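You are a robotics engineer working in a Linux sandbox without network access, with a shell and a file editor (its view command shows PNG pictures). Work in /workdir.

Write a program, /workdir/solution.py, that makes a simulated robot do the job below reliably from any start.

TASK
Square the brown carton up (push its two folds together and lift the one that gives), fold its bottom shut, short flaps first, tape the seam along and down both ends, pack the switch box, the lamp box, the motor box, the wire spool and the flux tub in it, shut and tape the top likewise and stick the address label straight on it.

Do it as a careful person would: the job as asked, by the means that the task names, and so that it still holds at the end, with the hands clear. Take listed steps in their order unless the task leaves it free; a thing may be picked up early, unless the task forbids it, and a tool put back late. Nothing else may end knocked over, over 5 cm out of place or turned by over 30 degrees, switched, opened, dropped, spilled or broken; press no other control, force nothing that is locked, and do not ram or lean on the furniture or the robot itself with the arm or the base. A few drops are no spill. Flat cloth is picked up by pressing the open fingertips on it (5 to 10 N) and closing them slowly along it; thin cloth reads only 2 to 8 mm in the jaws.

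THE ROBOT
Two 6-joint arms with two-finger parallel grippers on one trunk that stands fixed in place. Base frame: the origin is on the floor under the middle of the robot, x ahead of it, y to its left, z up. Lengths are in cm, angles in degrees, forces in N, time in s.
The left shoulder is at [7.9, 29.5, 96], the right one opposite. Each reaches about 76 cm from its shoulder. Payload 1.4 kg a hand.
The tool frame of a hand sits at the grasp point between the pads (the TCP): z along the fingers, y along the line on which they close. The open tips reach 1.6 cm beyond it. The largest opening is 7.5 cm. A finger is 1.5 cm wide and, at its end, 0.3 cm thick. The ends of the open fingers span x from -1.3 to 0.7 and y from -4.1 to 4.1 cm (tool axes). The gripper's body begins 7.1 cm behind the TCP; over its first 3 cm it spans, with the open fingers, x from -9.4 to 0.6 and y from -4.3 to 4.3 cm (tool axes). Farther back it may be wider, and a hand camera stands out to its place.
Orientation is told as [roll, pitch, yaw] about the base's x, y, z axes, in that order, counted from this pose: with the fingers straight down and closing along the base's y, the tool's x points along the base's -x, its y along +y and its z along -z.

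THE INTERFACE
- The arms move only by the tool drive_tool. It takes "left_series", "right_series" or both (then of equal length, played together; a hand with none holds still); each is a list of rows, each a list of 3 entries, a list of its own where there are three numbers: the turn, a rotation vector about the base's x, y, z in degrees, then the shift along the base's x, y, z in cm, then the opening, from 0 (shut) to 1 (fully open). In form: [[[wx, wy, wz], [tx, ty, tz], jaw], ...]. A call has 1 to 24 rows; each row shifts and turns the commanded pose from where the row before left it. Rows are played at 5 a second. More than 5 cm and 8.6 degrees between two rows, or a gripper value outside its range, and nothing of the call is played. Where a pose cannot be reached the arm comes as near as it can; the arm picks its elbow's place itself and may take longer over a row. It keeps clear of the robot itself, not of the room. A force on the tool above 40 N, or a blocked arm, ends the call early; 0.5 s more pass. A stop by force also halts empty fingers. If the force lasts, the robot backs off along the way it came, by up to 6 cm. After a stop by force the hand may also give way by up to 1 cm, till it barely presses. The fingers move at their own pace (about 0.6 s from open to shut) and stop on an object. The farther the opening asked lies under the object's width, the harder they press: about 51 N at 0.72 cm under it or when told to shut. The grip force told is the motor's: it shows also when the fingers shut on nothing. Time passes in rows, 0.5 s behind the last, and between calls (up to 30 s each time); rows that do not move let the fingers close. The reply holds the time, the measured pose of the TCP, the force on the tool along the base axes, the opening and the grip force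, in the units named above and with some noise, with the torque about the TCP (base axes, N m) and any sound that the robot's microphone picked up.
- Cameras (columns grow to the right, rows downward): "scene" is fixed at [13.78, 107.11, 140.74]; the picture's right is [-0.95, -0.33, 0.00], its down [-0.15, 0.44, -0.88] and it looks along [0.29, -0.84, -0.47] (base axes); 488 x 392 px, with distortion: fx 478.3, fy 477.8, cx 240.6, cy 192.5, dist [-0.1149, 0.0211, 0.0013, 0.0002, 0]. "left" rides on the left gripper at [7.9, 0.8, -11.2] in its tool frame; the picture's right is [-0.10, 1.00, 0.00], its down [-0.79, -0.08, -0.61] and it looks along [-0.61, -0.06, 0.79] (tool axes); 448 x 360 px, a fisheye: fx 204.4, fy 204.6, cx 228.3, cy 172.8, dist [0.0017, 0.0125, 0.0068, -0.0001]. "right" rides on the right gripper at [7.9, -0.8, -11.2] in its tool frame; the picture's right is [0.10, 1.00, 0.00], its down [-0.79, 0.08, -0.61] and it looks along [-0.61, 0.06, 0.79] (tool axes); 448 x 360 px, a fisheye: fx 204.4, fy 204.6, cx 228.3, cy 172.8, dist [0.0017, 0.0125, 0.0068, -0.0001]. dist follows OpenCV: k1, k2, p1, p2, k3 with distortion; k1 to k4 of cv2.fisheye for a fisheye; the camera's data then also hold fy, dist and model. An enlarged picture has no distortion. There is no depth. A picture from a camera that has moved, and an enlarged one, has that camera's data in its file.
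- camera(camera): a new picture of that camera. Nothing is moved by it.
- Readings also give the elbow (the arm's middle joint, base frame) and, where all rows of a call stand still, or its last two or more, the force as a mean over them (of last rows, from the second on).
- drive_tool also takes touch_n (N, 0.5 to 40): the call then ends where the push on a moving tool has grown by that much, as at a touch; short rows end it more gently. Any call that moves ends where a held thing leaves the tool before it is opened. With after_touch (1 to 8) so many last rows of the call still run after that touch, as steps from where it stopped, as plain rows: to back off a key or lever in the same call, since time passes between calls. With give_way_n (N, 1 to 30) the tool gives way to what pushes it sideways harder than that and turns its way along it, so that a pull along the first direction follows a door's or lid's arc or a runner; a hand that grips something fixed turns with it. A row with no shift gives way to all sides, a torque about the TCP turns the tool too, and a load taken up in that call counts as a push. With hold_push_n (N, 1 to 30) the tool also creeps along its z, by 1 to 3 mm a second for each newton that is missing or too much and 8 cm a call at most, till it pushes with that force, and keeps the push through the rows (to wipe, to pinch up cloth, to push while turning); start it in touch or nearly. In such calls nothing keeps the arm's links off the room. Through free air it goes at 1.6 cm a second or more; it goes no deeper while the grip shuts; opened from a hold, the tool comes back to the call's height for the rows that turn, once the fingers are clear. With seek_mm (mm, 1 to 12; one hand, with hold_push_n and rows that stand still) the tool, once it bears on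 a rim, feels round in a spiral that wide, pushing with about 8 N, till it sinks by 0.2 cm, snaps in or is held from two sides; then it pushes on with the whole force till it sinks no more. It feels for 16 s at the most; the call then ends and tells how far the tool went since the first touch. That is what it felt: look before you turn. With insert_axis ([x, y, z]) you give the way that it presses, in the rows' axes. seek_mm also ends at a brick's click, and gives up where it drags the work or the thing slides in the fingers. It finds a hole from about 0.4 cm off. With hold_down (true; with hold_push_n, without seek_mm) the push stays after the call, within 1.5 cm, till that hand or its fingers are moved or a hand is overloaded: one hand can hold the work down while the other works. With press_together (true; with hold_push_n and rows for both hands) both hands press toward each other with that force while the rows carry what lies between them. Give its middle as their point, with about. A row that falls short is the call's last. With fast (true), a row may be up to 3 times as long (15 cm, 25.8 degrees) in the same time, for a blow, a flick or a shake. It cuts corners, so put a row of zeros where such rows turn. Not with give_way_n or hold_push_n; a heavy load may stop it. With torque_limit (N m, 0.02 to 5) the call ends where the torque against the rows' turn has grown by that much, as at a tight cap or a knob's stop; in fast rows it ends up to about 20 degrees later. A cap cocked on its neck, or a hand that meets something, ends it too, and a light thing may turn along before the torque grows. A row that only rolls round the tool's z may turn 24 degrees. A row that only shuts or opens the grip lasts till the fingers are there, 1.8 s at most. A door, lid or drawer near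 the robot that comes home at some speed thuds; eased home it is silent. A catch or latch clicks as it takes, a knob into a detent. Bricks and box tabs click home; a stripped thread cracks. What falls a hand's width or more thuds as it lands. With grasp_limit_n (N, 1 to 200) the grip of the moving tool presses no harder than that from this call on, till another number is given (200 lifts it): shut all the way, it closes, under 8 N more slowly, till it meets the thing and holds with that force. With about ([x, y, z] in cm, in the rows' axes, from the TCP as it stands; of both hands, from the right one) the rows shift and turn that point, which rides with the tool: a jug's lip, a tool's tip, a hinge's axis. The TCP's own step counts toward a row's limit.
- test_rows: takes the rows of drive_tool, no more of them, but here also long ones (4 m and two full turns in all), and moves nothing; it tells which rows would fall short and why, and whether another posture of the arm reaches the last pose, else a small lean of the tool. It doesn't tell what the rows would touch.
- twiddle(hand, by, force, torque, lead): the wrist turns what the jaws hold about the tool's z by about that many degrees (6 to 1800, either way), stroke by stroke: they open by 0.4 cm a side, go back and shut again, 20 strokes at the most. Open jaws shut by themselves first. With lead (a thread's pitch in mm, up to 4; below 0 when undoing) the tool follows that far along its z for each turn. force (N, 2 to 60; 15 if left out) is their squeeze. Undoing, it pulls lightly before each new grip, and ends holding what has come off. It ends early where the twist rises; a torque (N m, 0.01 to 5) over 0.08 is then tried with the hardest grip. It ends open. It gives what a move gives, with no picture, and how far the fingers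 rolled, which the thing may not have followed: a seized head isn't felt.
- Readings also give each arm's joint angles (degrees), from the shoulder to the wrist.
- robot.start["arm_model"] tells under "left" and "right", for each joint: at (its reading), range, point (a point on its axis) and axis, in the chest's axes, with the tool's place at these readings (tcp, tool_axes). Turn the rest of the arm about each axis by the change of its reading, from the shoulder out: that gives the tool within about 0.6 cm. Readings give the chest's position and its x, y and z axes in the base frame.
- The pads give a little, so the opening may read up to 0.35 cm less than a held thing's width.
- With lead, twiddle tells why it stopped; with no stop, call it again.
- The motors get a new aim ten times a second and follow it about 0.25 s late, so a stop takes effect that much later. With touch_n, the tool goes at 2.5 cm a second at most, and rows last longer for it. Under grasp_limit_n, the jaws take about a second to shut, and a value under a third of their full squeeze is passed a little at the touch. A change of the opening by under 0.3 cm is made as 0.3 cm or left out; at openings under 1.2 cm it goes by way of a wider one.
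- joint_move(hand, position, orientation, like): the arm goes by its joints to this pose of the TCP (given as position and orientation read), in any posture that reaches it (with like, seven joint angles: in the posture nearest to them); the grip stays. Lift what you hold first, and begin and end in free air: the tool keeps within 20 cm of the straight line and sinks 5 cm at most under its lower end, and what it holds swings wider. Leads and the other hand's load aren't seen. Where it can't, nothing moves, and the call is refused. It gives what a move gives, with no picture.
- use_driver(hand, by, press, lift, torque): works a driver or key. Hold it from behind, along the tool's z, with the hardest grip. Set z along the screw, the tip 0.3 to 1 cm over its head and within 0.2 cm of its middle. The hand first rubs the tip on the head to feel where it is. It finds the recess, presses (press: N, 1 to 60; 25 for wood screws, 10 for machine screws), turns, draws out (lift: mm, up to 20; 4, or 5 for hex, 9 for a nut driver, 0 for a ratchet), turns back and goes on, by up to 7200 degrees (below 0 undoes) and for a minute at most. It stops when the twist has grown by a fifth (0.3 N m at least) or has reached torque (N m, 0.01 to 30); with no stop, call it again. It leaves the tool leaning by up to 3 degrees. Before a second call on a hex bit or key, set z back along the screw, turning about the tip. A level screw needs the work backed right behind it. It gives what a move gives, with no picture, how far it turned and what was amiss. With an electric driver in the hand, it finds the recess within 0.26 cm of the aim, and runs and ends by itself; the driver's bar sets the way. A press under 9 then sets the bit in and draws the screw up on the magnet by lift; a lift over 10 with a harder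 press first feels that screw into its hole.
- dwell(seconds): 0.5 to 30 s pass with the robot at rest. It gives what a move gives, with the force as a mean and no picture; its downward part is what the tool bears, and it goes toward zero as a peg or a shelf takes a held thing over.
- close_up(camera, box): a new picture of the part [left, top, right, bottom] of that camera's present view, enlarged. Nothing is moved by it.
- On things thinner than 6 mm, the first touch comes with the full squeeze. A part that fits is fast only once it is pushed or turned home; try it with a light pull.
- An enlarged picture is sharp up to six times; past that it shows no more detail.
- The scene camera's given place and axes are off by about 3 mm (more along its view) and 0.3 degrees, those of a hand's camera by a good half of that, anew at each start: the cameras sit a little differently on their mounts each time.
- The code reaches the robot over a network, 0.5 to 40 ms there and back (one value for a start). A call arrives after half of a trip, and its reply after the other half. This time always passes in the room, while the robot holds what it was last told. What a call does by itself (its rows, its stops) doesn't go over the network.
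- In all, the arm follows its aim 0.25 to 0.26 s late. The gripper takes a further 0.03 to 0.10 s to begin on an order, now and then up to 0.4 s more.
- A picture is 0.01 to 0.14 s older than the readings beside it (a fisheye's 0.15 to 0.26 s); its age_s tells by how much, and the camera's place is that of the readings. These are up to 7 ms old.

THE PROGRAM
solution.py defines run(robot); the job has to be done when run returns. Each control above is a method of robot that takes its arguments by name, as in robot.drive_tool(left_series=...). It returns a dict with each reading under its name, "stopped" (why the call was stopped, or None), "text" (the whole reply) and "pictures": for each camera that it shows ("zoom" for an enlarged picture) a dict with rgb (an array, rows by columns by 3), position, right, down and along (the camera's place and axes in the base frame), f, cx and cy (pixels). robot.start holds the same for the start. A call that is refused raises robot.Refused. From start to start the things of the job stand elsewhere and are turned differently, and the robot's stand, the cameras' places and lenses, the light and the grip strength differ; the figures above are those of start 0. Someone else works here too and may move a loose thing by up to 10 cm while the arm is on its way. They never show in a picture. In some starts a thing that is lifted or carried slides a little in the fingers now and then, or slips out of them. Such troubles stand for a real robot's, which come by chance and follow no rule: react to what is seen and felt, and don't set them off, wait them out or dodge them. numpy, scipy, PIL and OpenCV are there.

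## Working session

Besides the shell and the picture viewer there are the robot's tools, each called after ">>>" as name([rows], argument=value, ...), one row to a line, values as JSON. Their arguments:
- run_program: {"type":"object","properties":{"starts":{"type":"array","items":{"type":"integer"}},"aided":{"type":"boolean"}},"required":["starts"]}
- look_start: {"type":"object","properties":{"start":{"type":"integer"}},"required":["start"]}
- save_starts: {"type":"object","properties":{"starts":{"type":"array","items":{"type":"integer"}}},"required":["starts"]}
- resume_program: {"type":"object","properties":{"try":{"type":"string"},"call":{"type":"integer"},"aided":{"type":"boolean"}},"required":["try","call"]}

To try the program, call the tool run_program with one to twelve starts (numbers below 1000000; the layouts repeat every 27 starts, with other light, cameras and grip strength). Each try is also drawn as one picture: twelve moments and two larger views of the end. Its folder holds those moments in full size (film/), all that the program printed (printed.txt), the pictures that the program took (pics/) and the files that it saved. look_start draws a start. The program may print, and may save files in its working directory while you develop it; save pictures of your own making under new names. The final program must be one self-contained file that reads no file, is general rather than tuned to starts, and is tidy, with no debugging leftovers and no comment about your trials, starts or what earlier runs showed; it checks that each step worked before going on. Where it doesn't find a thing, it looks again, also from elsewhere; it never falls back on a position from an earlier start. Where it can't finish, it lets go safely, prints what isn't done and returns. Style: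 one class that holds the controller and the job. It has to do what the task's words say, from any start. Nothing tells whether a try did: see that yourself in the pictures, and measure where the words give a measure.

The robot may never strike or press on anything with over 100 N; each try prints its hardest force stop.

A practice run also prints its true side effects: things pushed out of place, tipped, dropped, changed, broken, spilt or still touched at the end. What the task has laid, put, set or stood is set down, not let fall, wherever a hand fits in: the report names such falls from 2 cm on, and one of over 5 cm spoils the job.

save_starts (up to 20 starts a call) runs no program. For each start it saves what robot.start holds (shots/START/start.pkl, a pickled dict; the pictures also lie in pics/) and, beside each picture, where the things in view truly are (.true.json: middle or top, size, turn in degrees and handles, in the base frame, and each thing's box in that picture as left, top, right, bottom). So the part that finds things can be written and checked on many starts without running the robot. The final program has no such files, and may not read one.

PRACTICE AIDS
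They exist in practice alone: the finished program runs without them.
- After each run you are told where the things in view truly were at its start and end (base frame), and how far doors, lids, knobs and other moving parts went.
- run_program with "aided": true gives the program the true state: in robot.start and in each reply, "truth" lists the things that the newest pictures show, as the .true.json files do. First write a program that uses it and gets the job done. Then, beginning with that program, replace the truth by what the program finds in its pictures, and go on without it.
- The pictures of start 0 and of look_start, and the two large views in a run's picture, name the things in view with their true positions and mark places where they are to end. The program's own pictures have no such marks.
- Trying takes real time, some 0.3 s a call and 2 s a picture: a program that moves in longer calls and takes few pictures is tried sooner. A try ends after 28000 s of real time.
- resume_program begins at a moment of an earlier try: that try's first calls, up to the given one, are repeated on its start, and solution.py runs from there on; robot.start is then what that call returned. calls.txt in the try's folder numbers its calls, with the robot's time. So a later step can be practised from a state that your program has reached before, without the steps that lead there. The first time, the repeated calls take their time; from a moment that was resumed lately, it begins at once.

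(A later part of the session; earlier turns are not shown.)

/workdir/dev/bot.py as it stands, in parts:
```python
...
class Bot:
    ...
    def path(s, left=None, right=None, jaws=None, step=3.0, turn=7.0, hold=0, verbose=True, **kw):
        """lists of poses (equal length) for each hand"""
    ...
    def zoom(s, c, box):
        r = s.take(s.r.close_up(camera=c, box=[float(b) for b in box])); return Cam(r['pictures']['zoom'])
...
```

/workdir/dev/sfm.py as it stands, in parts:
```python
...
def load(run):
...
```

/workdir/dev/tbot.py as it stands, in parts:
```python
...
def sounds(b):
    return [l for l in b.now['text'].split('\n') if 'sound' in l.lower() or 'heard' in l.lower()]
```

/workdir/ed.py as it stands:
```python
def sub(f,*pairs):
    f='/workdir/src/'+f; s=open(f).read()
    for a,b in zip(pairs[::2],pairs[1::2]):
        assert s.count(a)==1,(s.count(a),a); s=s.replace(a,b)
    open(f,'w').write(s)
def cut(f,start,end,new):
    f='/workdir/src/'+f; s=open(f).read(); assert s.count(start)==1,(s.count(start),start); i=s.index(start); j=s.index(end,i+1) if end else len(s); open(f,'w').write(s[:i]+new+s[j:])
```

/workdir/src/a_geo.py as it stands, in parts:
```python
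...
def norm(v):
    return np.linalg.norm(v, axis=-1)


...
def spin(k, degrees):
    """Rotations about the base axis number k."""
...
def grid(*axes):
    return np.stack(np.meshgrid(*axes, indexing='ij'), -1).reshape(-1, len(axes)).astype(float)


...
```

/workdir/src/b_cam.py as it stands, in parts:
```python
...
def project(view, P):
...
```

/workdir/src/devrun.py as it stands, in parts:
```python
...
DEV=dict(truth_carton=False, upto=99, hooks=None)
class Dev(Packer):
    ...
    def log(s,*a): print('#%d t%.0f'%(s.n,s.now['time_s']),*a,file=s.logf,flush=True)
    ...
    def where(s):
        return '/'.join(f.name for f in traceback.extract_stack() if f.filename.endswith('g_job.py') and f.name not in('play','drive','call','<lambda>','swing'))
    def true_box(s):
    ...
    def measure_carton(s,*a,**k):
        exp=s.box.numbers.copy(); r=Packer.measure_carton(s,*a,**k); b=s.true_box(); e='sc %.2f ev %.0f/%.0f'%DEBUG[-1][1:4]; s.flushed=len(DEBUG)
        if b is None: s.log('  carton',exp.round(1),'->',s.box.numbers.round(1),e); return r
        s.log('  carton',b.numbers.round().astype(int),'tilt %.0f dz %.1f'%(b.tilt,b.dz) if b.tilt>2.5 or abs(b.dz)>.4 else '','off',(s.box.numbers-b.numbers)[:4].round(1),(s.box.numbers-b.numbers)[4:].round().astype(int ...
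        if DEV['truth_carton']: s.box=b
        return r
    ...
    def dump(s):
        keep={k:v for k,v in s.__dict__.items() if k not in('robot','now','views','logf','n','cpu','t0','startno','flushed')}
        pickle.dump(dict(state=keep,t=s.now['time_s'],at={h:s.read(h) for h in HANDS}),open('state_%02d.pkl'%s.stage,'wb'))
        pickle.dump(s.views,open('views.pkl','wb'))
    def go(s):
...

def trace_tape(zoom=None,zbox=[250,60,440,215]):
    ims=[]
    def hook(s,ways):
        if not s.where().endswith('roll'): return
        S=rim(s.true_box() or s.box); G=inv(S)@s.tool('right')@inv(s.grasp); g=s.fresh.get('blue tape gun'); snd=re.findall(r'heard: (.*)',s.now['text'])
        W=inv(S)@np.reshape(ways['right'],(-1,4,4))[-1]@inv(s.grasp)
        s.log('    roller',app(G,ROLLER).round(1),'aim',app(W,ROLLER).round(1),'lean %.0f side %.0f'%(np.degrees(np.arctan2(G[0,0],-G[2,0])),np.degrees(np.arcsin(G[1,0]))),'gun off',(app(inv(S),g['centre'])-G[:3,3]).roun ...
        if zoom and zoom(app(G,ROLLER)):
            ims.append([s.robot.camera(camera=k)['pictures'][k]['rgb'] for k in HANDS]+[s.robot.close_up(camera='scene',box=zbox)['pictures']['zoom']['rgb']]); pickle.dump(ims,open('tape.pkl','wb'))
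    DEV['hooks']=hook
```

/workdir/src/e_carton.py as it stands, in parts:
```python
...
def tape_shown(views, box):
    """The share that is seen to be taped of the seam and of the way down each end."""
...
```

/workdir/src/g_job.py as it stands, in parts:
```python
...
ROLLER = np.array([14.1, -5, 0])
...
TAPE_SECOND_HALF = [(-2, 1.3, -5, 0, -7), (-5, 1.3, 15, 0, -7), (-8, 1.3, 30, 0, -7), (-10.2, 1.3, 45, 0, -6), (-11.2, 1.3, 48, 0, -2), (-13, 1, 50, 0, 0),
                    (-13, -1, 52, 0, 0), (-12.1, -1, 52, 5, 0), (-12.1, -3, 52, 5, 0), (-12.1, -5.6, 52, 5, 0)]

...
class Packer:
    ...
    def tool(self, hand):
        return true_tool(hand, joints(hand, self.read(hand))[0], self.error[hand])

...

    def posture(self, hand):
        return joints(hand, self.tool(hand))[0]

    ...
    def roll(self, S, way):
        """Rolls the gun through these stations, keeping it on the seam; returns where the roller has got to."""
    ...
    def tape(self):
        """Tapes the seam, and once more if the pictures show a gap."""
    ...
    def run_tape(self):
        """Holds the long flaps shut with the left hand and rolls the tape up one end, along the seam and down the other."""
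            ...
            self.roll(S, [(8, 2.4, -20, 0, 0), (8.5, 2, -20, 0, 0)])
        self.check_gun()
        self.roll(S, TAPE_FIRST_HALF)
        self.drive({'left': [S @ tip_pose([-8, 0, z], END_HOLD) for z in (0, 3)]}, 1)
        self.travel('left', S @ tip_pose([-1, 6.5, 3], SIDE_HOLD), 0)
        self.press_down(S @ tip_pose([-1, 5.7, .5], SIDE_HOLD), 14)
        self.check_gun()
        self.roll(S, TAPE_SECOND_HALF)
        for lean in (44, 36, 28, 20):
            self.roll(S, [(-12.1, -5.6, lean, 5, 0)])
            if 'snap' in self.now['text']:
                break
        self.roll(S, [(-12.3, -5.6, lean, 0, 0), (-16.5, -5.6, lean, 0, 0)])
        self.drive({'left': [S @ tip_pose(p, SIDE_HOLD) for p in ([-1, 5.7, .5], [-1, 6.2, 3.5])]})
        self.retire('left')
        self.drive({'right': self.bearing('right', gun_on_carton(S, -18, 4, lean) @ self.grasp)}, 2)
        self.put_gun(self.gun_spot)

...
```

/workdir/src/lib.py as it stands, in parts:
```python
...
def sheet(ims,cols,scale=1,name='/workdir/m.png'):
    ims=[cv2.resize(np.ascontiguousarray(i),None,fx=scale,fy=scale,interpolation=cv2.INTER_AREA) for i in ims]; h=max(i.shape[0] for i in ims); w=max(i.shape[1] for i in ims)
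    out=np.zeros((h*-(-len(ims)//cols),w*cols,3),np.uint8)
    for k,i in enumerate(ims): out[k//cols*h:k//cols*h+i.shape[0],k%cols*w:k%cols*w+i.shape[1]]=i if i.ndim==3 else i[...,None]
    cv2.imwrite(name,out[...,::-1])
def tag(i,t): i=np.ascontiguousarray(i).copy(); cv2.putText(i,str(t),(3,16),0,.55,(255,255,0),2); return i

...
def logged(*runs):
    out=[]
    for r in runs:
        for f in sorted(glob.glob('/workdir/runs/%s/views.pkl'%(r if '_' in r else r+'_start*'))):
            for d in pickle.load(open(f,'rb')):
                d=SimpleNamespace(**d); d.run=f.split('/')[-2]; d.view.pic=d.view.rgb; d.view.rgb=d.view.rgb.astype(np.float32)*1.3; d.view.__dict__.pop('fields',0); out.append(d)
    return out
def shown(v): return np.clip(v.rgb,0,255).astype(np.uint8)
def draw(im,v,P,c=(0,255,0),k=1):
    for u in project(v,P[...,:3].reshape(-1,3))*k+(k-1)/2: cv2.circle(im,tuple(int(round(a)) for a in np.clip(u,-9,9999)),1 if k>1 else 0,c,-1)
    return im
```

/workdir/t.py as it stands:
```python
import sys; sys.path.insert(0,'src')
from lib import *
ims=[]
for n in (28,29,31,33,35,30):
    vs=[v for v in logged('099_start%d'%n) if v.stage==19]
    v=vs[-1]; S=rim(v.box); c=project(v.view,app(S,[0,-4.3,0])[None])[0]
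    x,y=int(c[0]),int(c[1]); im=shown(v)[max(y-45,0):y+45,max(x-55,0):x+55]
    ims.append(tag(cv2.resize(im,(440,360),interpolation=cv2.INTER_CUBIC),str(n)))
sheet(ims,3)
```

View /workdir/m.png

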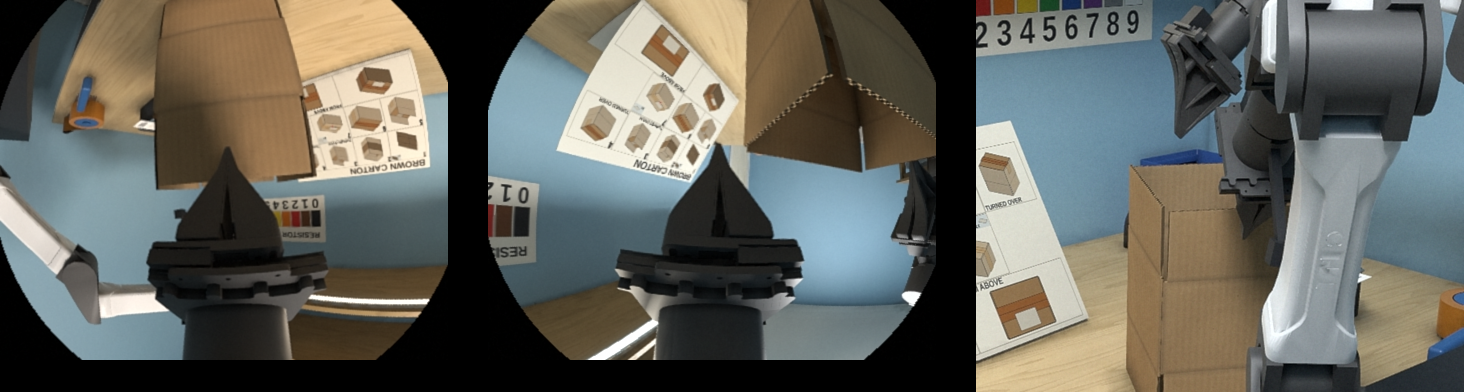

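```bash
cd /workdir; export OMP_NUM_THREADS=1; sed -i 's/shown(v)\[/shown(v.view)[/' t.py; python t.py && echo ok
```

```text
ok
```

View /workdir/m.png

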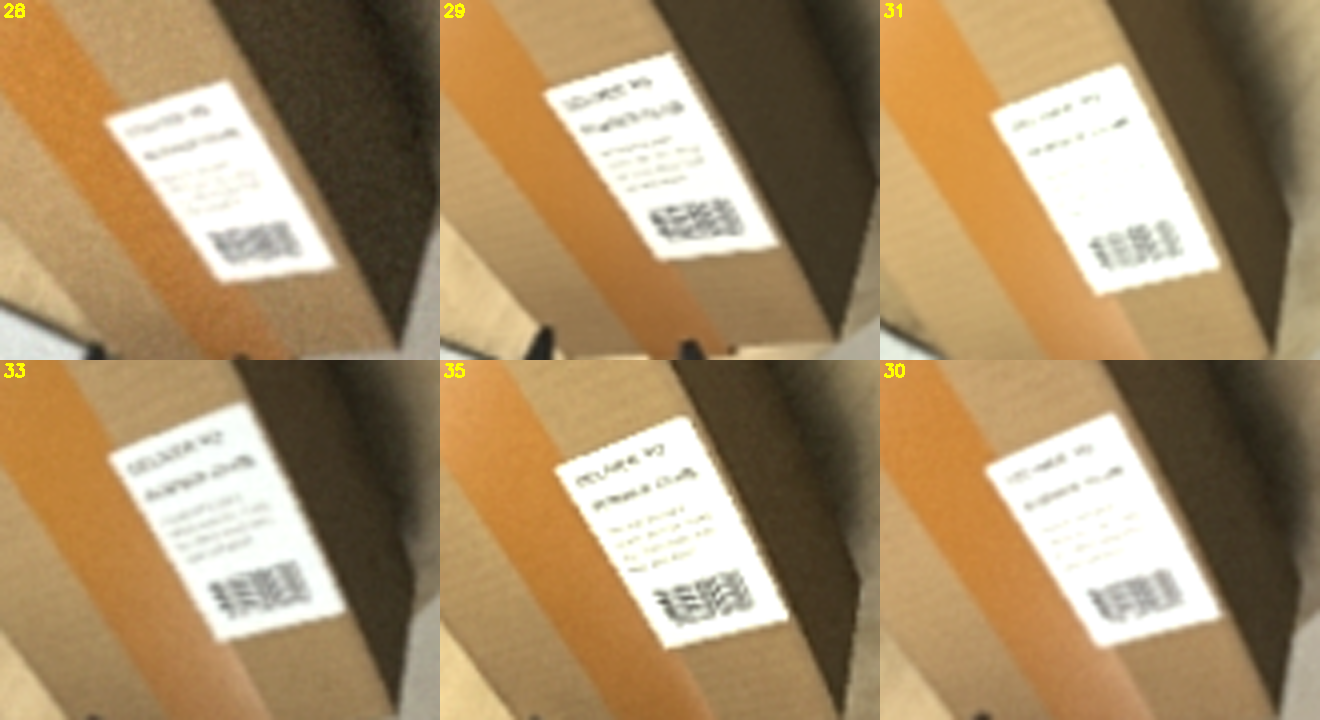

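```bash
cd /workdir; export OMP_NUM_THREADS=1; cat > t.py <<'E'
import sys; sys.path.insert(0,'src')
from lib import *
ims=[]
for n in (27,30,28):
    vs=[v for v in logged('099_start%d'%n) if v.stage==6 and 'tape/measure_carton' in v.where and v.view.hand=='left']
    for v in vs[:2]:
        S=rim(v.true_box or v.box); c=project(v.view,app(S,[-10.85,0,-2])[None])[0]
        x,y=int(c[0]),int(c[1]); im=cv2.resize(shown(v.view),None,fx=4,fy=4,interpolation=cv2.INTER_CUBIC)
        draw(im,v.view,app(S,grid([-10.9],[-.6,.6],np.linspace(-1,-3.5,6))),k=4)
        ims.append(tag(im[max(y-45,0)*4:(y+45)*4,max(x-55,0)*4:(x+55)*4],'%d #%d'%(n,v.n)))
sheet(ims,3)
E
python t.py && for n in 27 30 28; do echo $n; sed -n '/== 6/,/== 7/p' runs/099_start$n/log.txt | grep "roll\|seat\|carton" | cut -c1-150 | head -13; done
```

```text
27
#235 t471   seat run_tape turn -0.0 [-4.6 -1.7 -0.6] true axis [-0.2 -0.2 -0.3]
#238 t482   seat tape turn -0.7 [-4.6 -1.7 -0.6] true axis [-0.2 -0.   0.4]
#249 t499   roll (9.2, 2, -20) [9.1 0.3 2.1] box [-0.3 -0.1  0.1] gun off [ 0.  -0.4  0. ]
#250 t499   seat tape turn 0.3 [-4.6 -1.8 -0.7] true axis [-0.  -0.1  0.4]
#255 t507   roll (0.5, 1.3, -20) [ 1.5 -0.1  1.2] box [-0.3 -0.1  0.1] gun off [-0.1 -0.5  0.3]
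#259 t517   seat tape turn -0.4 [-4.5 -1.8 -0.6] true axis [-0.2 -0.1  0.4]
#269 t536   roll (-12.1, -5.6, 52) [-11.1   0.2  -4.6] box [-0.1 -0.7  1.5] gun off [-0.6 -0.4 -0.4]
#270 t538   roll (-12.1, -5.6, 44) [-11.1   0.   -4.8] box [-0.1 -0.7  1.5] gun off [-0.6 -0.3 -0.4]
#271 t539   ! play attempt/tape/run_tape/roll None heard: snap
#271 t539   roll (-12.1, -5.6, 36) [-11.1   0.1  -4.7] box [-0.1 -0.7  1.8] gun off [-0.7 -0.4 -0.4]
#273 t542   roll (-16.5, -5.6, 36) [-16.7   0.1  -5.4] box [-0.1 -0.7  1.7] gun off [-0.3 -0.5 -0.4]
#279 t558   seat run_tape turn 0.1 [-4.5 -1.7 -0.6] true axis [-0.2 -0.1 -0.2]
#286 t571   carton [ 44  -2 -27   2  90  91  90  90]  off [0.2 0.3 0.9 0.1] [ 0 -1  0  0] sc 0.48 ev 102/102
30
#214 t436   carton [ 41   1 -37   3  89  96  43  45]  off [ 0.2  0.   1.1 -0.5] [-2  1 -1 -1] sc 0.89 ev 252/252
#224 t457   seat run_tape turn -0.7 [-4.3 -1.8 -0.7] true axis [-0.2 -0.1 -0.4]
#227 t468   seat tape turn -0.0 [-4.4 -1.8 -0.8] true axis [-0.2 -0.3  0.3]
#238 t486   roll (9.2, 2, -20) [9.7 0.7 2.2] box [-0.2  0.1 -1.5] gun off [-0.2 -0.5  0.1]
#239 t486   seat tape turn -0.4 [-4.4 -1.8 -0.7] true axis [-0.  -0.2  0.5]
#244 t494   roll (0.5, 1.3, -20) [1.9 0.  1.4] box [-0.2  0.1 -1.5] gun off [-0.2 -0.5  0.3]
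#248 t504   seat tape turn -0.2 [-4.4 -1.8 -0.6] true axis [-0.1 -0.3  0.5]
#258 t523   roll (-12.1, -5.6, 52) [-10.9  -0.1  -4.7] box [ 0.1 -0.7  0.9] gun off [-1.  -0.4 -0.7]
#259 t525   ! play attempt/tape/run_tape/roll None heard: snap, rip
#259 t525   roll (-12.1, -5.6, 44) [-10.9  -0.4  -4.8] box [ 0.2 -0.7  1. ] gun off [-1.  -0.5 -0.6]
#261 t528   roll (-16.5, -5.6, 44) [-16.5  -0.1  -5.2] box [ 0.1 -0.7  1. ] gun off [-0.7 -0.4 -0.8]
#267 t545   seat run_tape turn 0.5 [-4.3 -1.7 -0.7] true axis [-0.3 -0.1 -0.3]
#274 t557   carton [ 41   1 -35   3  90  96  90  90]  off [ 0.2 -0.1  0.6 -0.5] [ 0 -6  0  0] sc 0.56 ev 139/141
28
#214 t439   seat run_tape turn -0.7 [-4.5 -1.8 -0.4] true axis [-0.1 -0.2  0. ]
#217 t446   seat tape turn -0.2 [-4.6 -1.8 -0.4] true axis [-0.1 -0.1  0.5]
#228 t464   roll (9.2, 2, -20) [9.5 0.7 2.2] box [-0.3 -0.2 -0.1] gun off [-0.1 -0.5  0.1]
#229 t464   seat tape turn 1.0 [-4.6 -1.9 -0.6] true axis [-0.  -0.2  0.4]
#234 t471   roll (0.5, 1.3, -20) [1.9 0.1 1.4] box [-0.3 -0.2 -0.1] gun off [-0.2 -0.4  0.1]
#238 t482   seat tape turn 0.1 [-4.5 -1.9 -0.5] true axis [-0.1 -0.2  0.4]
#248 t501   roll (-12.1, -5.6, 52) [-11.2  -0.   -4.6] box [-0.3 -0.9  1. ] gun off [-0.6 -0.2 -0.6]
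#249 t502   roll (-12.1, -5.6, 44) [-11.2  -0.2  -4.9] box [-0.3 -0.9  1. ] gun off [-0.6 -0.1 -0.5]
#250 t504   ! play attempt/tape/run_tape/roll None heard: snap
#250 t504   roll (-12.1, -5.6, 36) [-11.3  -0.1  -4.9] box [-0.3 -0.9  1. ] gun off [-0.7 -0.2 -0.5]
#252 t507   roll (-16.5, -5.6, 36) [-16.7   0.1  -5.2] box [-0.3 -0.9  1. ] gun off [-0.2 -0.2 -0.5]
#258 t523   seat run_tape turn -0.7 [-4.6 -1.8 -0.5] true axis [-0.2 -0.1 -0. ]
#265 t536   carton [ 42   1 -34   3  90  93  90  90]  off [ 0.1  0.2  1.  -0.5] [ 0 -3  0  0] sc 0.61 ev 155/156
```

View /workdir/m.png

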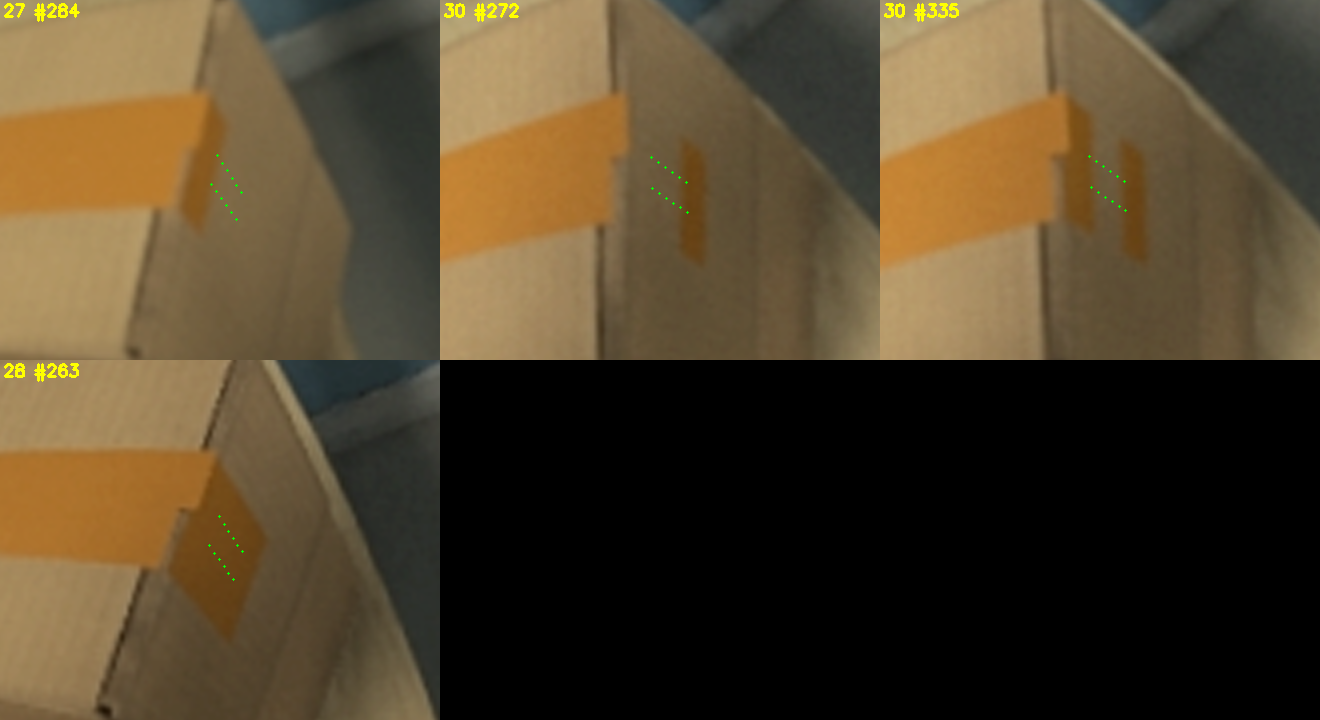

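```bash
cd /workdir; grep -h "== 6\|== 17" runs/099_start{27,30,35}/log.txt; python - <<'E'
import pickle,sys
sys.path.insert(0,'src')
from lib import *
v=[v for v in logged('099_start27') if v.stage==6 and 'blue tape gun' in v.truth][-1]
print(v.truth['blue tape gun'])
E
cat > solution.py <<'E'
import sys; sys.path.insert(0,'/workdir/src')
from devrun import *
DEV['upto']=7
trace_tape(zoom=lambda p:p[0]<-9)
def run(robot): Dev(robot).go()
E
```

```text
#224 t448 == 6 taping the bottom real 827 cpu 78
#202 t408 == 6 taping the bottom real 780 cpu 75
#517 t1056 == 17 taping the top real 1860 cpu 152
#197 t400 == 6 taping the bottom real 765 cpu 75
#433 t888 == 17 taping the top real 1572 cpu 129
{'name': 'blue tape gun', 'centre': [43.2, -50.1, 76.9], 'size': [30.7, 12.5, 5.8], 'yaw': -106.0, 'tilt': 0, 'foot_top_z': [74.0, 79.8], 'handles': [[44.1, -40.6, 76.9]]}
```

```bash
cd /workdir; python - <<'E'
from ed import *
cut('devrun.py','def trace_tape',None,'''def trace_tape(zoom=None,zbox=[250,60,440,215],when=lambda p:True):
    ims=[]
    def hook(s,ways):
        if not s.where().endswith('roll'): return
        b=s.true_box() or s.box; S=rim(b); G=inv(S)@s.tool('right')@inv(s.grasp); g=s.fresh.get('blue tape gun'); snd=re.findall(r'heard: (.*)',s.now['text'])
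        W=inv(rim(s.box))@np.reshape(ways['right'],(-1,4,4))[-1]@inv(s.grasp); true=''
        if not when(app(G,ROLLER)): return
        if g:
            c=app(inv(S),g['centre']); v=c-app(inv(S),g['handles'][0]); l=np.degrees(np.arctan2(v[0],-v[2])-np.arctan2(1.72,9.38)); side=np.degrees(np.arcsin(v[1]/norm(v)))
            true='TRUE %s lean %.0f side %.0f tilt %s'%((c+spin(1,-l)@np.column_stack([-Z,X,-Y])@ROLLER).round(1),l,side,g['tilt'])
        s.log('    aim',app(W,ROLLER).round(1),'read',app(G,ROLLER).round(1),'%.0f'%np.degrees(np.arctan2(G[0,0],-G[2,0])),true,'F',(S[:3,:3].T@s.now['right_contact_force']).round(),'box',(b.numbers-s.box.numbers)[:3].round(1),'%.0f'%getattr(b,'tilt',0),snd)
        if zoom and zoom(app(G,ROLLER)):
            ims.append([s.robot.camera(camera=k)['pictures'][k]['rgb'] for k in HANDS]+[s.robot.close_up(camera='scene',box=zbox)['pictures']['zoom']['rgb']]); pickle.dump(ims,open('tape.pkl','wb'))
    DEV['hooks']=hook
''')
E
cat > solution.py <<'E'
import sys; sys.path.insert(0,'/workdir/src')
from devrun import *
trace_tape(zoom=lambda p:p[0]<-9,zbox=[270,110,430,240])
def run(robot):
    d=Dev(robot); d.run_tape(); v=d.measure_carton(); d.log(tape_shown(v,d.box))
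E
```

```text
(no output)
```

>>> resume_program(try="099_start27", call=224, aided=true)

```text
start 27: the program crashed; ended at 475 s after 13 calls; force stops 0; side effects: parcel gun is still touched; picture: runs/100_start27/film.png
truly, at the start (base frame, cm): brown carton middle [52.1, 1.3, 74.2], turned -116.0 degrees; switch box middle [52.9, 26.2, 75.6], turned -85.0 degrees; brown carton inside top [47.6, 3.5, 81.8], turned -116.0 degrees; lamp box middle [61.2, 30.3, 75.7], turned 4.0 degrees; motor box middle [61.0, 22.7, 76.1], turned -1.0 degrees; wire spool middle [45.2, 29.8, 75.8], turned 92.0 degrees; flux tub middle [45.8, 21.8, 76.3], turned -88.0 degrees; address label middle [52.0, -51.2, 81.5], turned -97.0 degrees; brown carton back bottom flap middle [37.0, -8.0, 75.1], turned to 0.0 degrees (shut 90.0, open 0.0); brown carton right bottom flap middle [36.0, -10.9, 74.4], turned to -0.0 degrees (shut 90.0, open 0.0); brown carton back wall middle [45.4, -12.2, 75.1], turned to 178.0 degrees (shut 90.0, open 0.0); brown carton front bottom flap middle [43.7, 5.4, 74.2], turned to 0.0 degrees (shut 90.0, open 0.0); brown carton left bottom flap middle [45.4, 8.0, 74.8], turned to 0.0 degrees (shut 90.0, open 0.0); brown carton back top flap middle [53.8, -16.3, 75.1], turned to 0.0 degrees (shut 90.0, open 0.0); brown carton left wall middle [53.4, 4.0, 74.8], turned to 2.0 degrees (shut 90.0, open 0.0); brown carton front top flap middle [60.5, -2.9, 74.2], turned to 0.0 degrees (shut 90.0, open 0.0)
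truly, at the end (base frame, cm): switch box middle [52.9, 26.2, 75.6], turned -85.0 degrees; brown carton inside top [43.5, -1.2, 92.1], turned -29.0 degrees; lamp box middle [61.2, 30.3, 75.7], turned 4.0 degrees; motor box middle [61.0, 22.7, 76.1], turned -1.0 degrees; wire spool middle [45.2, 29.8, 75.8], turned 92.0 degrees; flux tub middle [45.8, 21.8, 76.3], turned -88.0 degrees; address label middle [52.0, -51.2, 81.5], turned -97.0 degrees; blue tape gun middle [64.5, -13.0, 100.2], turned 147.0 degrees; brown carton right bottom flap middle [49.7, -4.5, 92.3], turned to 91.1 degrees (shut 90.0, open 0.0); brown carton right wall middle [53.0, -6.4, 87.1], turned to 88.3 degrees (shut 90.0, open 0.0); brown carton back bottom flap middle [46.1, 2.7, 95.1], turned to 51.2 degrees (shut 90.0, open 0.0); brown carton front bottom flap middle [41.2, -5.4, 95.1], turned to 50.5 degrees (shut 90.0, open 0.0); brown carton back wall middle [47.5, 5.3, 87.1], turned to 91.7 degrees (shut 90.0, open 0.0); carton leaflet middle [87.7, -8.1, 87.3], turned -95.0 degrees; brown carton left bottom flap middle [37.6, 1.9, 92.4], turned to 88.3 degrees (shut 90.0, open 0.0); brown carton back top flap middle [47.4, 5.2, 77.8], turned to 2.1 degrees (shut 90.0, open 0.0)
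truly, parts that move: brown carton back bottom flap turns from 90 (shut) to 0 (open) degrees: 0 at the start, -14.2 to 90.3 on the way, 51.2 at the end; brown carton right bottom flap turns from 90 (shut) to 0 (open) degrees: -0 at the start, -0 to 160.7 on the way, 91.1 at the end; brown carton back wall turns from 90 (shut) to 0 (open) degrees: 178 at the start, 45 to 178 on the way, 91.7 at the end; brown carton front bottom flap turns from 90 (shut) to 0 (open) degrees: 0 at the start, -2.2 to 90.3 on the way, 50.5 at the end; brown carton left bottom flap turns from 90 (shut) to 0 (open) degrees: 0 at the start, 0 to 153.4 on the way, 88.3 at the end; brown carton back top flap turns from 90 (shut) to 0 (open) degrees: 0 at the start, 0 to 2.3 on the way, 2.1 at the end; brown carton left wall turns from 90 (shut) to 0 (open) degrees: 2 at the start, 2 to 135 on the way, 88.3 at the end; brown carton front top flap turns from 90 (shut) to 0 (open) degrees: 0 at the start, -0.2 to 2.6 on the way, 0.4 at the end
Traceback (most recent call last):
  File "solution.py", line 5, in run
    d=Dev(robot); d.run_tape(); v=d.measure_carton(); d.log(tape_shown(v,d.box))
                  ~~~~~~~~~~^^
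  File "/workdir/src/g_job.py", line 688, in run_tape
    self.check_gun()
    ~~~~~~~~~~~~~~^^
  File "/workdir/src/devrun.py", line 32, in check_gun
    s.log('  seat',s.where().split('/')[-2],'kept' if g0 is s.grasp else 'turn %.1f'%rvec(inv(g0)@s.grasp)[1],s.grasp[:3,3].round(1),'true axis',(G[:3,:3].T@(g['centre']-G[:3,3])).round(1) if g else '')
                   ~~~~~~~~~~~~~~~~~~~~^^^^
IndexError: list index out of range
```

```bash
cd /workdir; sed -i "s|s.where().split('/')\[-2\]|('/'+s.where()).split('/')[-2]|" src/devrun.py
```

```text
(no output)
```

>>> resume_program(try="099_start27", call=224, aided=true)

```text
start 27: the program ran to its end; ended at 565 s after 95 calls; force stops 0; side effects: none; picture: runs/101_start27/film.png
truly, at the start (base frame, cm): brown carton middle [52.1, 1.3, 74.2], turned -116.0 degrees; switch box middle [52.9, 26.2, 75.6], turned -85.0 degrees; brown carton inside top [47.6, 3.5, 81.8], turned -116.0 degrees; lamp box middle [61.2, 30.3, 75.7], turned 4.0 degrees; motor box middle [61.0, 22.7, 76.1], turned -1.0 degrees; wire spool middle [45.2, 29.8, 75.8], turned 92.0 degrees; flux tub middle [45.8, 21.8, 76.3], turned -88.0 degrees; address label middle [52.0, -51.2, 81.5], turned -97.0 degrees; brown carton back bottom flap middle [37.0, -8.0, 75.1], turned to 0.0 degrees (shut 90.0, open 0.0); brown carton right bottom flap middle [36.0, -10.9, 74.4], turned to -0.0 degrees (shut 90.0, open 0.0); brown carton back wall middle [45.4, -12.2, 75.1], turned to 178.0 degrees (shut 90.0, open 0.0); brown carton front bottom flap middle [43.7, 5.4, 74.2], turned to 0.0 degrees (shut 90.0, open 0.0); brown carton left bottom flap middle [45.4, 8.0, 74.8], turned to 0.0 degrees (shut 90.0, open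 0.0); brown carton back top flap middle [53.8, -16.3, 75.1], turned to 0.0 degrees (shut 90.0, open 0.0); brown carton left wall middle [53.4, 4.0, 74.8], turned to 2.0 degrees (shut 90.0, open 0.0); brown carton front top flap middle [60.5, -2.9, 74.2], turned to 0.0 degrees (shut 90.0, open 0.0)
truly, at the end (base frame, cm): brown carton middle [40.2, -8.9, 87.1], turned -27.0 degrees; switch box middle [52.9, 26.2, 75.6], turned -85.0 degrees; brown carton inside top [43.7, -2.0, 92.1], turned -27.0 degrees; lamp box middle [61.2, 30.3, 75.7], turned 4.0 degrees; motor box middle [61.0, 22.7, 76.1], turned -1.0 degrees; wire spool middle [45.2, 29.8, 75.8], turned 92.0 degrees; flux tub middle [45.8, 21.8, 76.3], turned -88.0 degrees; address label middle [52.0, -51.2, 81.5], turned -97.0 degrees; brown carton front bottom flap middle [42.0, -5.5, 92.7], turned to 90.3 degrees (shut 90.0, open 0.0); brown carton left bottom flap middle [37.7, 0.8, 92.3], turned to 90.0 degrees (shut 90.0, open 0.0); brown carton back bottom flap middle [45.9, 1.2, 92.7], turned to 90.1 degrees (shut 90.0, open 0.0); brown carton right bottom flap middle [50.1, -5.1, 92.3], turned to 91.0 degrees (shut 90.0, open 0.0); brown carton left wall middle [34.4, 2.7, 87.1], turned to 88.0 degrees (shut 90.0, open 0.0); brown carton back wall middle [47.6, 4.6, 87.1], turned to 92.0 degrees (shut 90.0, open 0.0); brown carton right wall middle [53.5, -7.0, 87.1], turned to 88.0 degrees (shut 90.0, open 0.0); brown carton left top flap middle [34.4, 2.7, 78.2], turned to 0.0 degrees (shut 90.0, open 0.0)
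truly, parts that move: brown carton back bottom flap turns from 90 (shut) to 0 (open) degrees: 0 at the start, 0 to 90.3 on the way, 90.1 at the end; brown carton right bottom flap turns from 90 (shut) to 0 (open) degrees: -0 at the start, -0 to 91.1 on the way, 91 at the end; brown carton back wall turns from 90 (shut) to 0 (open) degrees: 178 at the start, 91.7 to 178 on the way, 92 at the end; brown carton front bottom flap turns from 90 (shut) to 0 (open) degrees: 0 at the start, 0 to 90.4 on the way, 90.3 at the end; brown carton left bottom flap turns from 90 (shut) to 0 (open) degrees: 0 at the start, 0 to 90.4 on the way, 90 at the end; brown carton back top flap turns from 90 (shut) to 0 (open) degrees: 0 at the start, -2.2 to 2.1 on the way, -1.5 at the end; brown carton left wall turns from 90 (shut) to 0 (open) degrees: 2 at the start, 2 to 88.3 on the way, 88 at the end; brown carton front top flap turns from 90 (shut) to 0 (open) degrees: 0 at the start, 0 to 0.4 on the way, 0.4 at the end
```

```bash
cd /workdir; grep -v "roll (\|seat" runs/101_start27/log.txt | cut -c6-190 | tail -n +3; python - <<'E'
import sys; sys.path.insert(0,'src')
from lib import *
ims=pickle.load(open('runs/101_start27/tape.pkl','rb'))
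sheet([tag(i[2],k) for k,i in enumerate(ims)],4,.75*448/ims[0][2].shape[1])
E
```

```text
485     aim [14.2  1.1 -2.5] read [12.7  0.2 -5.3] -20 TRUE [12.9 -0.2 -5.3] lean -19 side 1 tilt 91 F [ 1.  2. -3.] box [-0.4 -0.1  0.2] 0 []
487     aim [ 5.6 -0.9 -2.2] read [11.6  0.2 -5.1] -21 TRUE [12.1 -0.3 -5.1] lean -20 side 1 tilt 91 F [ 3. -3. -6.] box [-0.4 -0.1  0.2] 0 ['rip']
488     aim [ 5.6 -0.9  0.2] read [11.6  0.  -3.3] -21 TRUE [12.2 -0.5 -3.4] lean -20 side 1 tilt 91 F [ 5. -1. -4.] box [-0.5 -0.   0.4] 1 ['rip']
490     aim [9.4 0.3 2.3] read [11.8  0.1 -0.5] -21 TRUE [12.3 -0.4 -0.6] lean -20 side 1 tilt 91 F [ 0. -3. -5.] box [-0.5 -0.   0.4] 1 []
491     aim [10.6  0.6  4.8] read [9.9 0.2 2.1] -24 TRUE [10.   0.1  2. ] lean -23 side -1 tilt 90 F [ 1. -0. -5.] box [-0.4 -0.1  0.4] 0 []
492     aim [10.5  1.2  4.8] read [9.4 0.6 2.1] -20 TRUE [ 9.5 -0.   2.1] lean -19 side 1 tilt 91 F [ 5.  4. -2.] box [-0.4 -0.1  0.4] 0 []
494     aim [10.8  0.7  2.4] read [9.4 0.5 1.3] -20 TRUE [ 9.3 -0.1  1.5] lean -19 side 1 tilt 91 F [ 3.  2. -4.] box [-0.4 -0.1  0.4] 0 []
495     aim [11.1  0.   0. ] read [9.7 0.4 1.1] -20 TRUE [ 9.4 -0.1  1.3] lean -19 side 1 tilt 91 F [3. 2. 4.] box [-0.4 -0.1  0.4] 0 ['rip']
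497     aim [ 8.3 -0.1  0.1] read [7.6 0.3 1.1] -18 TRUE [ 7.5 -0.5  1.3] lean -18 side 1 tilt 91 F [1. 0. 0.] box [-0.4 -0.1  0.4] 0 ['rip']
498     aim [ 5.7 -0.2  0.1] read [5.1 0.2 1.1] -18 TRUE [ 5.1 -0.6  1.3] lean -18 side 1 tilt 91 F [3. 2. 3.] box [-0.4 -0.1  0.4] 0 ['rip']
500     aim [ 2.1 -0.2  0.1] read [1.7 0.1 1.2] -18 TRUE [ 1.7 -0.6  1.4] lean -17 side 2 tilt 91 F [5. 2. 4.] box [-0.4 -0.1  0.4] 0 ['rip']
513     aim [-1.5 -0.7 -0.2] read [-1.4  0.8  1.2] -4 TRUE [-1.2  0.3  1.3] lean -4 side 0 tilt 91 F [2. 1. 2.] box [-0.6 -0.5  0.5] 0 ['rip']
516     aim [-5.7 -1.8 -1.2] read [-4.7  0.7  1.3] 15 TRUE [-4.6  0.4  1.4] lean 16 side -0 tilt 90 F [-0.  2.  4.] box [-0.6 -0.5  0.5] 0 ['rip, rip']
519     aim [-8.9 -1.9 -1.6] read [-7.8  0.7  1.3] 30 TRUE [-7.7  0.4  1.4] lean 30 side -1 tilt 90 F [2. 3. 2.] box [-0.6 -0.5  0.5] 0 ['rip, rip']
521     aim [-11.1  -0.6  -0.4] read [-10.2   0.8   1.4] 44 TRUE [-10.2   0.5   1.4] lean 45 side -1 tilt 90 F [0. 0. 3.] box [-0.6 -0.5  0.5] 0 ['rip']
523     aim [-11.5   1.5   3.5] read [-11.8   0.6   0.3] 47 TRUE [-12.    0.5  -0.1] lean 47 side -1 tilt 89 F [ 0. -0. -3.] box [-0.6 -0.5  0.5] 0 []
524     aim [-13.    2.1   4.8] read [-13.2   1.3   1.4] 49 TRUE [-13.5   0.7   0.9] lean 49 side 1 tilt 91 F [ 3. -4. -6.] box [-0.6 -0.5  0.4] 0 []
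525     aim [-13.1   1.8   2.6] read [-13.2   1.   -0.3] 51 TRUE [-13.4   0.4  -0.8] lean 51 side -0 tilt 91 F [ 1. -1. -7.] box [-0.6 -0.5  0.4] 0 []
527     aim [-8.2 -1.   3.3] read [-11.4   0.2  -0.2] 54 TRUE [-12.1   0.4  -0.8] lean 53 side -3 tilt 90 F [-4. -1. -4.] box [ 0.  -0.8  1.9] 0 []
528     aim [-8.1 -0.3  1.3] read [-11.4   0.9  -1.9] 54 TRUE [-12.1   1.1  -2.4] lean 53 side -3 tilt 90 F [-3. -1. -2.] box [ 0.  -0.8  1.9] 0 []
530     aim [-8.1 -0.1 -1.4] read [-11.4   1.3  -4.4] 54 TRUE [-12.    1.4  -4.8] lean 53 side -3 tilt 91 F [-3.  3. -2.] box [ 0.  -0.8  1.9] 0 []
531     aim [-7.7 -0.1 -1. ] read [-11.4   1.   -4.5] 46 TRUE [-12.1   1.   -4.9] lean 46 side -2 tilt 91 F [-4.  4. -4.] box [ 0.  -0.8  2. ] 0 []
532   ! play run_tape/roll None heard: snap
532     aim [-7.2  0.7 -0.5] read [-11.5   1.1  -4.5] 39 TRUE [-12.1   0.9  -5. ] lean 38 side -1 tilt 91 F [-4. -3. -5.] box [ 0.  -0.8  2.1] 0 ['snap']
534     aim [-12.1   2.8  -1.1] read [-12.9   1.4  -5.1] 36 TRUE [-13.3   1.   -5.5] lean 35 side -1 tilt 91 F [ 0. -2. -4.] box [ 0.  -0.8  2.1] 0 []
536     aim [-16.6   2.4  -1.6] read [-17.2   1.4  -5.2] 36 TRUE [-17.5   0.9  -5.7] lean 35 side -1 tilt 91 F [ 1. -3. -4.] box [ 0.  -0.8  2.1] 0 []
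565   carton [ 44  -2 -27   2  90  91  90  90]  off [0.1 0.2 0.5 0. ] [ 0 -1  0  0] sc 0.57 ev 135/135
565 [1. 0. 0.]
```

View /workdir/m.png

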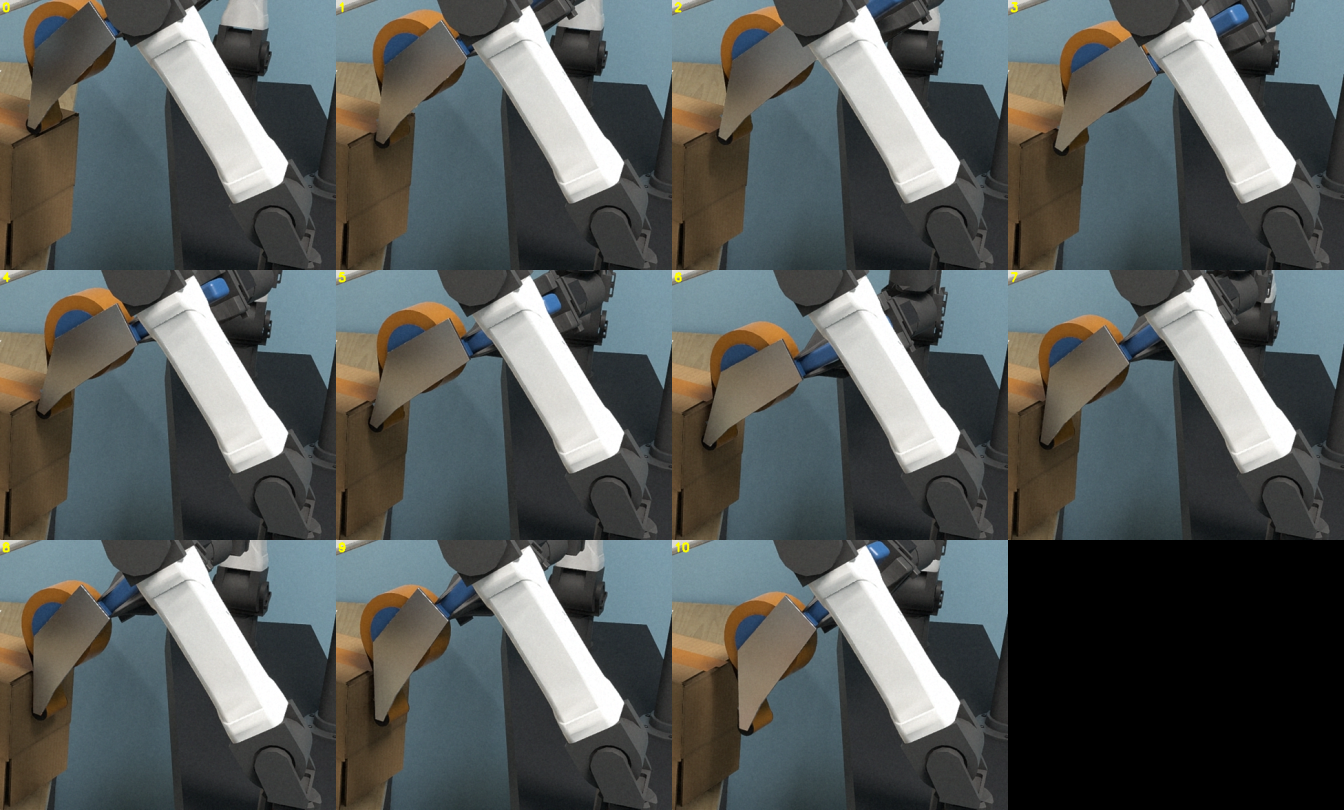

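```bash
cd /workdir; python - <<'E'
from ed import *
sub('g_job.py',
"(-13, -1, 52, 0, 0), (-12.1, -1, 52, 5, 0), (-12.1, -3, 52, 5, 0), (-12.1, -5.6, 52, 5, 0)]",
"(-13, -1, 54, 0, 0), (-12.1, -1, 54, 5, 0), (-12.1, -2.5, 54, 6.5, 0), (-12.1, -4, 54, 6.5, 0)]",
"""        for lean in (44, 36, 28, 20):
            self.roll(S, [(-12.1, -5.6, lean, 5, 0)])
            if 'snap' in self.now['text']:
                break
        self.roll(S, [(-12.3, -5.6, lean, 0, 0), (-16.5, -5.6, lean, 0, 0)])
""",
"""        for z, push in ((-5.6, 6.5), (-6.1, 8.5), (-6.6, 10.5)):
            self.roll(S, [(-12.1, z, 54, push, 0)])
            if 'rip' in self.sounds():
                break
        for lean, push in ((52, 3), (44, 3), (36, 3), (30, 4), (24, 5), (18, 6)):
            self.roll(S, [(-12.1, z, lean, push, 0)])
            if 'snap' in self.sounds():
                break
        self.roll(S, [(-12.3, z, lean, 0, 0), (-16.5, z, lean, 0, 0)])
""",
"""    def posture(self, hand):""","""    def sounds(self):
        return ' '.join(re.findall(r'heard: (.*)', self.now['text']))

    def posture(self, hand):""")
E
cat > solution.py <<'E'
import sys; sys.path.insert(0,'/workdir/src')
from devrun import *
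trace_tape(when=lambda p:p[0]<-9)
def run(robot):
    d=Dev(robot); d.run_tape(); v=d.measure_carton(); d.log(tape_shown(v,d.box))
E
```

```text
(no output)
```

>>> resume_program(try="099_start27", call=224, aided=true)

```text
start 27: the program ran to its end; ended at 567 s after 64 calls; force stops 0; side effects: none; picture: runs/102_start27/film.png
truly, at the start (base frame, cm): brown carton middle [52.1, 1.3, 74.2], turned -116.0 degrees; switch box middle [52.9, 26.2, 75.6], turned -85.0 degrees; brown carton inside top [47.6, 3.5, 81.8], turned -116.0 degrees; lamp box middle [61.2, 30.3, 75.7], turned 4.0 degrees; motor box middle [61.0, 22.7, 76.1], turned -1.0 degrees; wire spool middle [45.2, 29.8, 75.8], turned 92.0 degrees; flux tub middle [45.8, 21.8, 76.3], turned -88.0 degrees; address label middle [52.0, -51.2, 81.5], turned -97.0 degrees; brown carton back bottom flap middle [37.0, -8.0, 75.1], turned to 0.0 degrees (shut 90.0, open 0.0); brown carton right bottom flap middle [36.0, -10.9, 74.4], turned to -0.0 degrees (shut 90.0, open 0.0); brown carton back wall middle [45.4, -12.2, 75.1], turned to 178.0 degrees (shut 90.0, open 0.0); brown carton front bottom flap middle [43.7, 5.4, 74.2], turned to 0.0 degrees (shut 90.0, open 0.0); brown carton left bottom flap middle [45.4, 8.0, 74.8], turned to 0.0 degrees (shut 90.0, open 0.0); brown carton back top flap middle [53.8, -16.3, 75.1], turned to 0.0 degrees (shut 90.0, open 0.0); brown carton left wall middle [53.4, 4.0, 74.8], turned to 2.0 degrees (shut 90.0, open 0.0); brown carton front top flap middle [60.5, -2.9, 74.2], turned to 0.0 degrees (shut 90.0, open 0.0)
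truly, at the end (base frame, cm): brown carton middle [40.1, -9.1, 87.1], turned -27.0 degrees; switch box middle [52.9, 26.2, 75.6], turned -85.0 degrees; brown carton inside top [43.6, -2.3, 92.1], turned -27.0 degrees; lamp box middle [61.2, 30.3, 75.7], turned 4.0 degrees; motor box middle [61.0, 22.7, 76.1], turned -1.0 degrees; wire spool middle [45.2, 29.8, 75.8], turned 92.0 degrees; flux tub middle [45.8, 21.8, 76.3], turned -88.0 degrees; address label middle [52.0, -51.2, 81.5], turned -97.0 degrees; brown carton front bottom flap middle [41.8, -5.7, 92.7], turned to 90.3 degrees (shut 90.0, open 0.0); brown carton left bottom flap middle [37.7, 0.7, 92.3], turned to 90.0 degrees (shut 90.0, open 0.0); brown carton right bottom flap middle [50.0, -5.4, 92.3], turned to 91.0 degrees (shut 90.0, open 0.0); brown carton back bottom flap middle [45.8, 1.0, 92.7], turned to 90.1 degrees (shut 90.0, open 0.0); brown carton left wall middle [34.3, 2.6, 87.1], turned to 88.2 degrees (shut 90.0, open 0.0); brown carton back wall middle [47.6, 4.4, 87.1], turned to 91.8 degrees (shut 90.0, open 0.0); brown carton right wall middle [53.3, -7.3, 87.1], turned to 88.2 degrees (shut 90.0, open 0.0); brown carton front top flap middle [40.1, -9.0, 77.8], turned to 1.4 degrees (shut 90.0, open 0.0)
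truly, parts that move: brown carton back bottom flap turns from 90 (shut) to 0 (open) degrees: 0 at the start, 0 to 90.3 on the way, 90.1 at the end; brown carton right bottom flap turns from 90 (shut) to 0 (open) degrees: -0 at the start, -0 to 91.1 on the way, 91 at the end; brown carton back wall turns from 90 (shut) to 0 (open) degrees: 178 at the start, 91.6 to 178 on the way, 91.8 at the end; brown carton front bottom flap turns from 90 (shut) to 0 (open) degrees: 0 at the start, 0 to 90.4 on the way, 90.3 at the end; brown carton left bottom flap turns from 90 (shut) to 0 (open) degrees: 0 at the start, 0 to 90.4 on the way, 90 at the end; brown carton back top flap turns from 90 (shut) to 0 (open) degrees: 0 at the start, -1.8 to 2.1 on the way, -1.5 at the end; brown carton left wall turns from 90 (shut) to 0 (open) degrees: 2 at the start, 2 to 88.4 on the way, 88.2 at the end; brown carton front top flap turns from 90 (shut) to 0 (open) degrees: 0 at the start, 0 to 1.4 on the way, 1.4 at the end
```

```bash
cd /workdir; grep -v "roll (\|seat" runs/102_start27/log.txt | cut -c6-190 | tail -n +6
```

```text
527     aim [-13.1   1.8   2.6] read [-13.    1.   -0.5] 53 TRUE [-13.4   0.2  -1. ] lean 53 side 1 tilt 91 F [ 1. -0. -3.] box [-0.5 -0.4 -0.1] 0 []
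528     aim [-8.3 -1.1  3.2] read [-11.4   0.1  -0.3] 55 TRUE [-12.1   0.1  -0.8] lean 55 side -2 tilt 91 F [-5. -0. -6.] box [-0.1 -0.7  1.5] 0 ['rip']
530     aim [-7.2 -1.3  1.9] read [-11.3   0.8  -1.5] 56 TRUE [-12.    0.9  -1.8] lean 55 side -2 tilt 91 F [-6. -1. -1.] box [-0.1 -0.7  1.5] 0 ['rip']
530     aim [-7.2 -1.2  0.4] read [-11.3   1.   -2.8] 56 TRUE [-12.    1.   -3.2] lean 55 side -2 tilt 91 F [-5. -0. -4.] box [-0.1 -0.7  1.5] 0 []
532     aim [-7.2 -1.6 -1.4] read [-11.4   0.7  -4.4] 56 TRUE [-12.2   0.7  -4.9] lean 55 side -1 tilt 91 F [-3.  0. -2.] box [-0.  -0.8  1.4] 0 ['rip']
533     aim [-9.7  0.5 -1.7] read [-11.6   0.7  -4.7] 54 TRUE [-12.1   0.6  -5.2] lean 53 side -1 tilt 91 F [-2.  1. -5.] box [-0.  -0.8  1.4] 0 []
534     aim [-9.4  1.  -1.2] read [-11.5   0.5  -5. ] 46 TRUE [-12.1   0.5  -5.5] lean 45 side -1 tilt 91 F [-2.  0. -7.] box [-0.  -0.8  1.4] 0 []
535   ! play run_tape/roll None heard: snap
535     aim [-9.   1.6 -0.7] read [-11.6   0.8  -5. ] 38 TRUE [-12.1   0.5  -5.4] lean 38 side -0 tilt 91 F [-3. -0. -6.] box [-0.  -0.8  1.4] 0 ['snap']
536     aim [-12.1   2.8  -1.1] read [-12.7   1.1  -5.2] 36 TRUE [-13.    0.6  -5.6] lean 36 side -0 tilt 91 F [ 0. -2. -4.] box [-0.  -0.8  1.4] 0 []
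538     aim [-16.7   2.5  -1.6] read [-16.8   1.4  -5.1] 36 TRUE [-17.3   0.8  -5.6] lean 35 side -0 tilt 91 F [ 2. -2. -5.] box [-0.  -0.8  1.4] 0 []
567   carton [ 44  -2 -27   2  90  91  90  90]  off [0.1 0.2 0.1 0.2] [ 0 -1  0  0] sc 0.63 ev 159/159
567 [1. 1. 0.]
```

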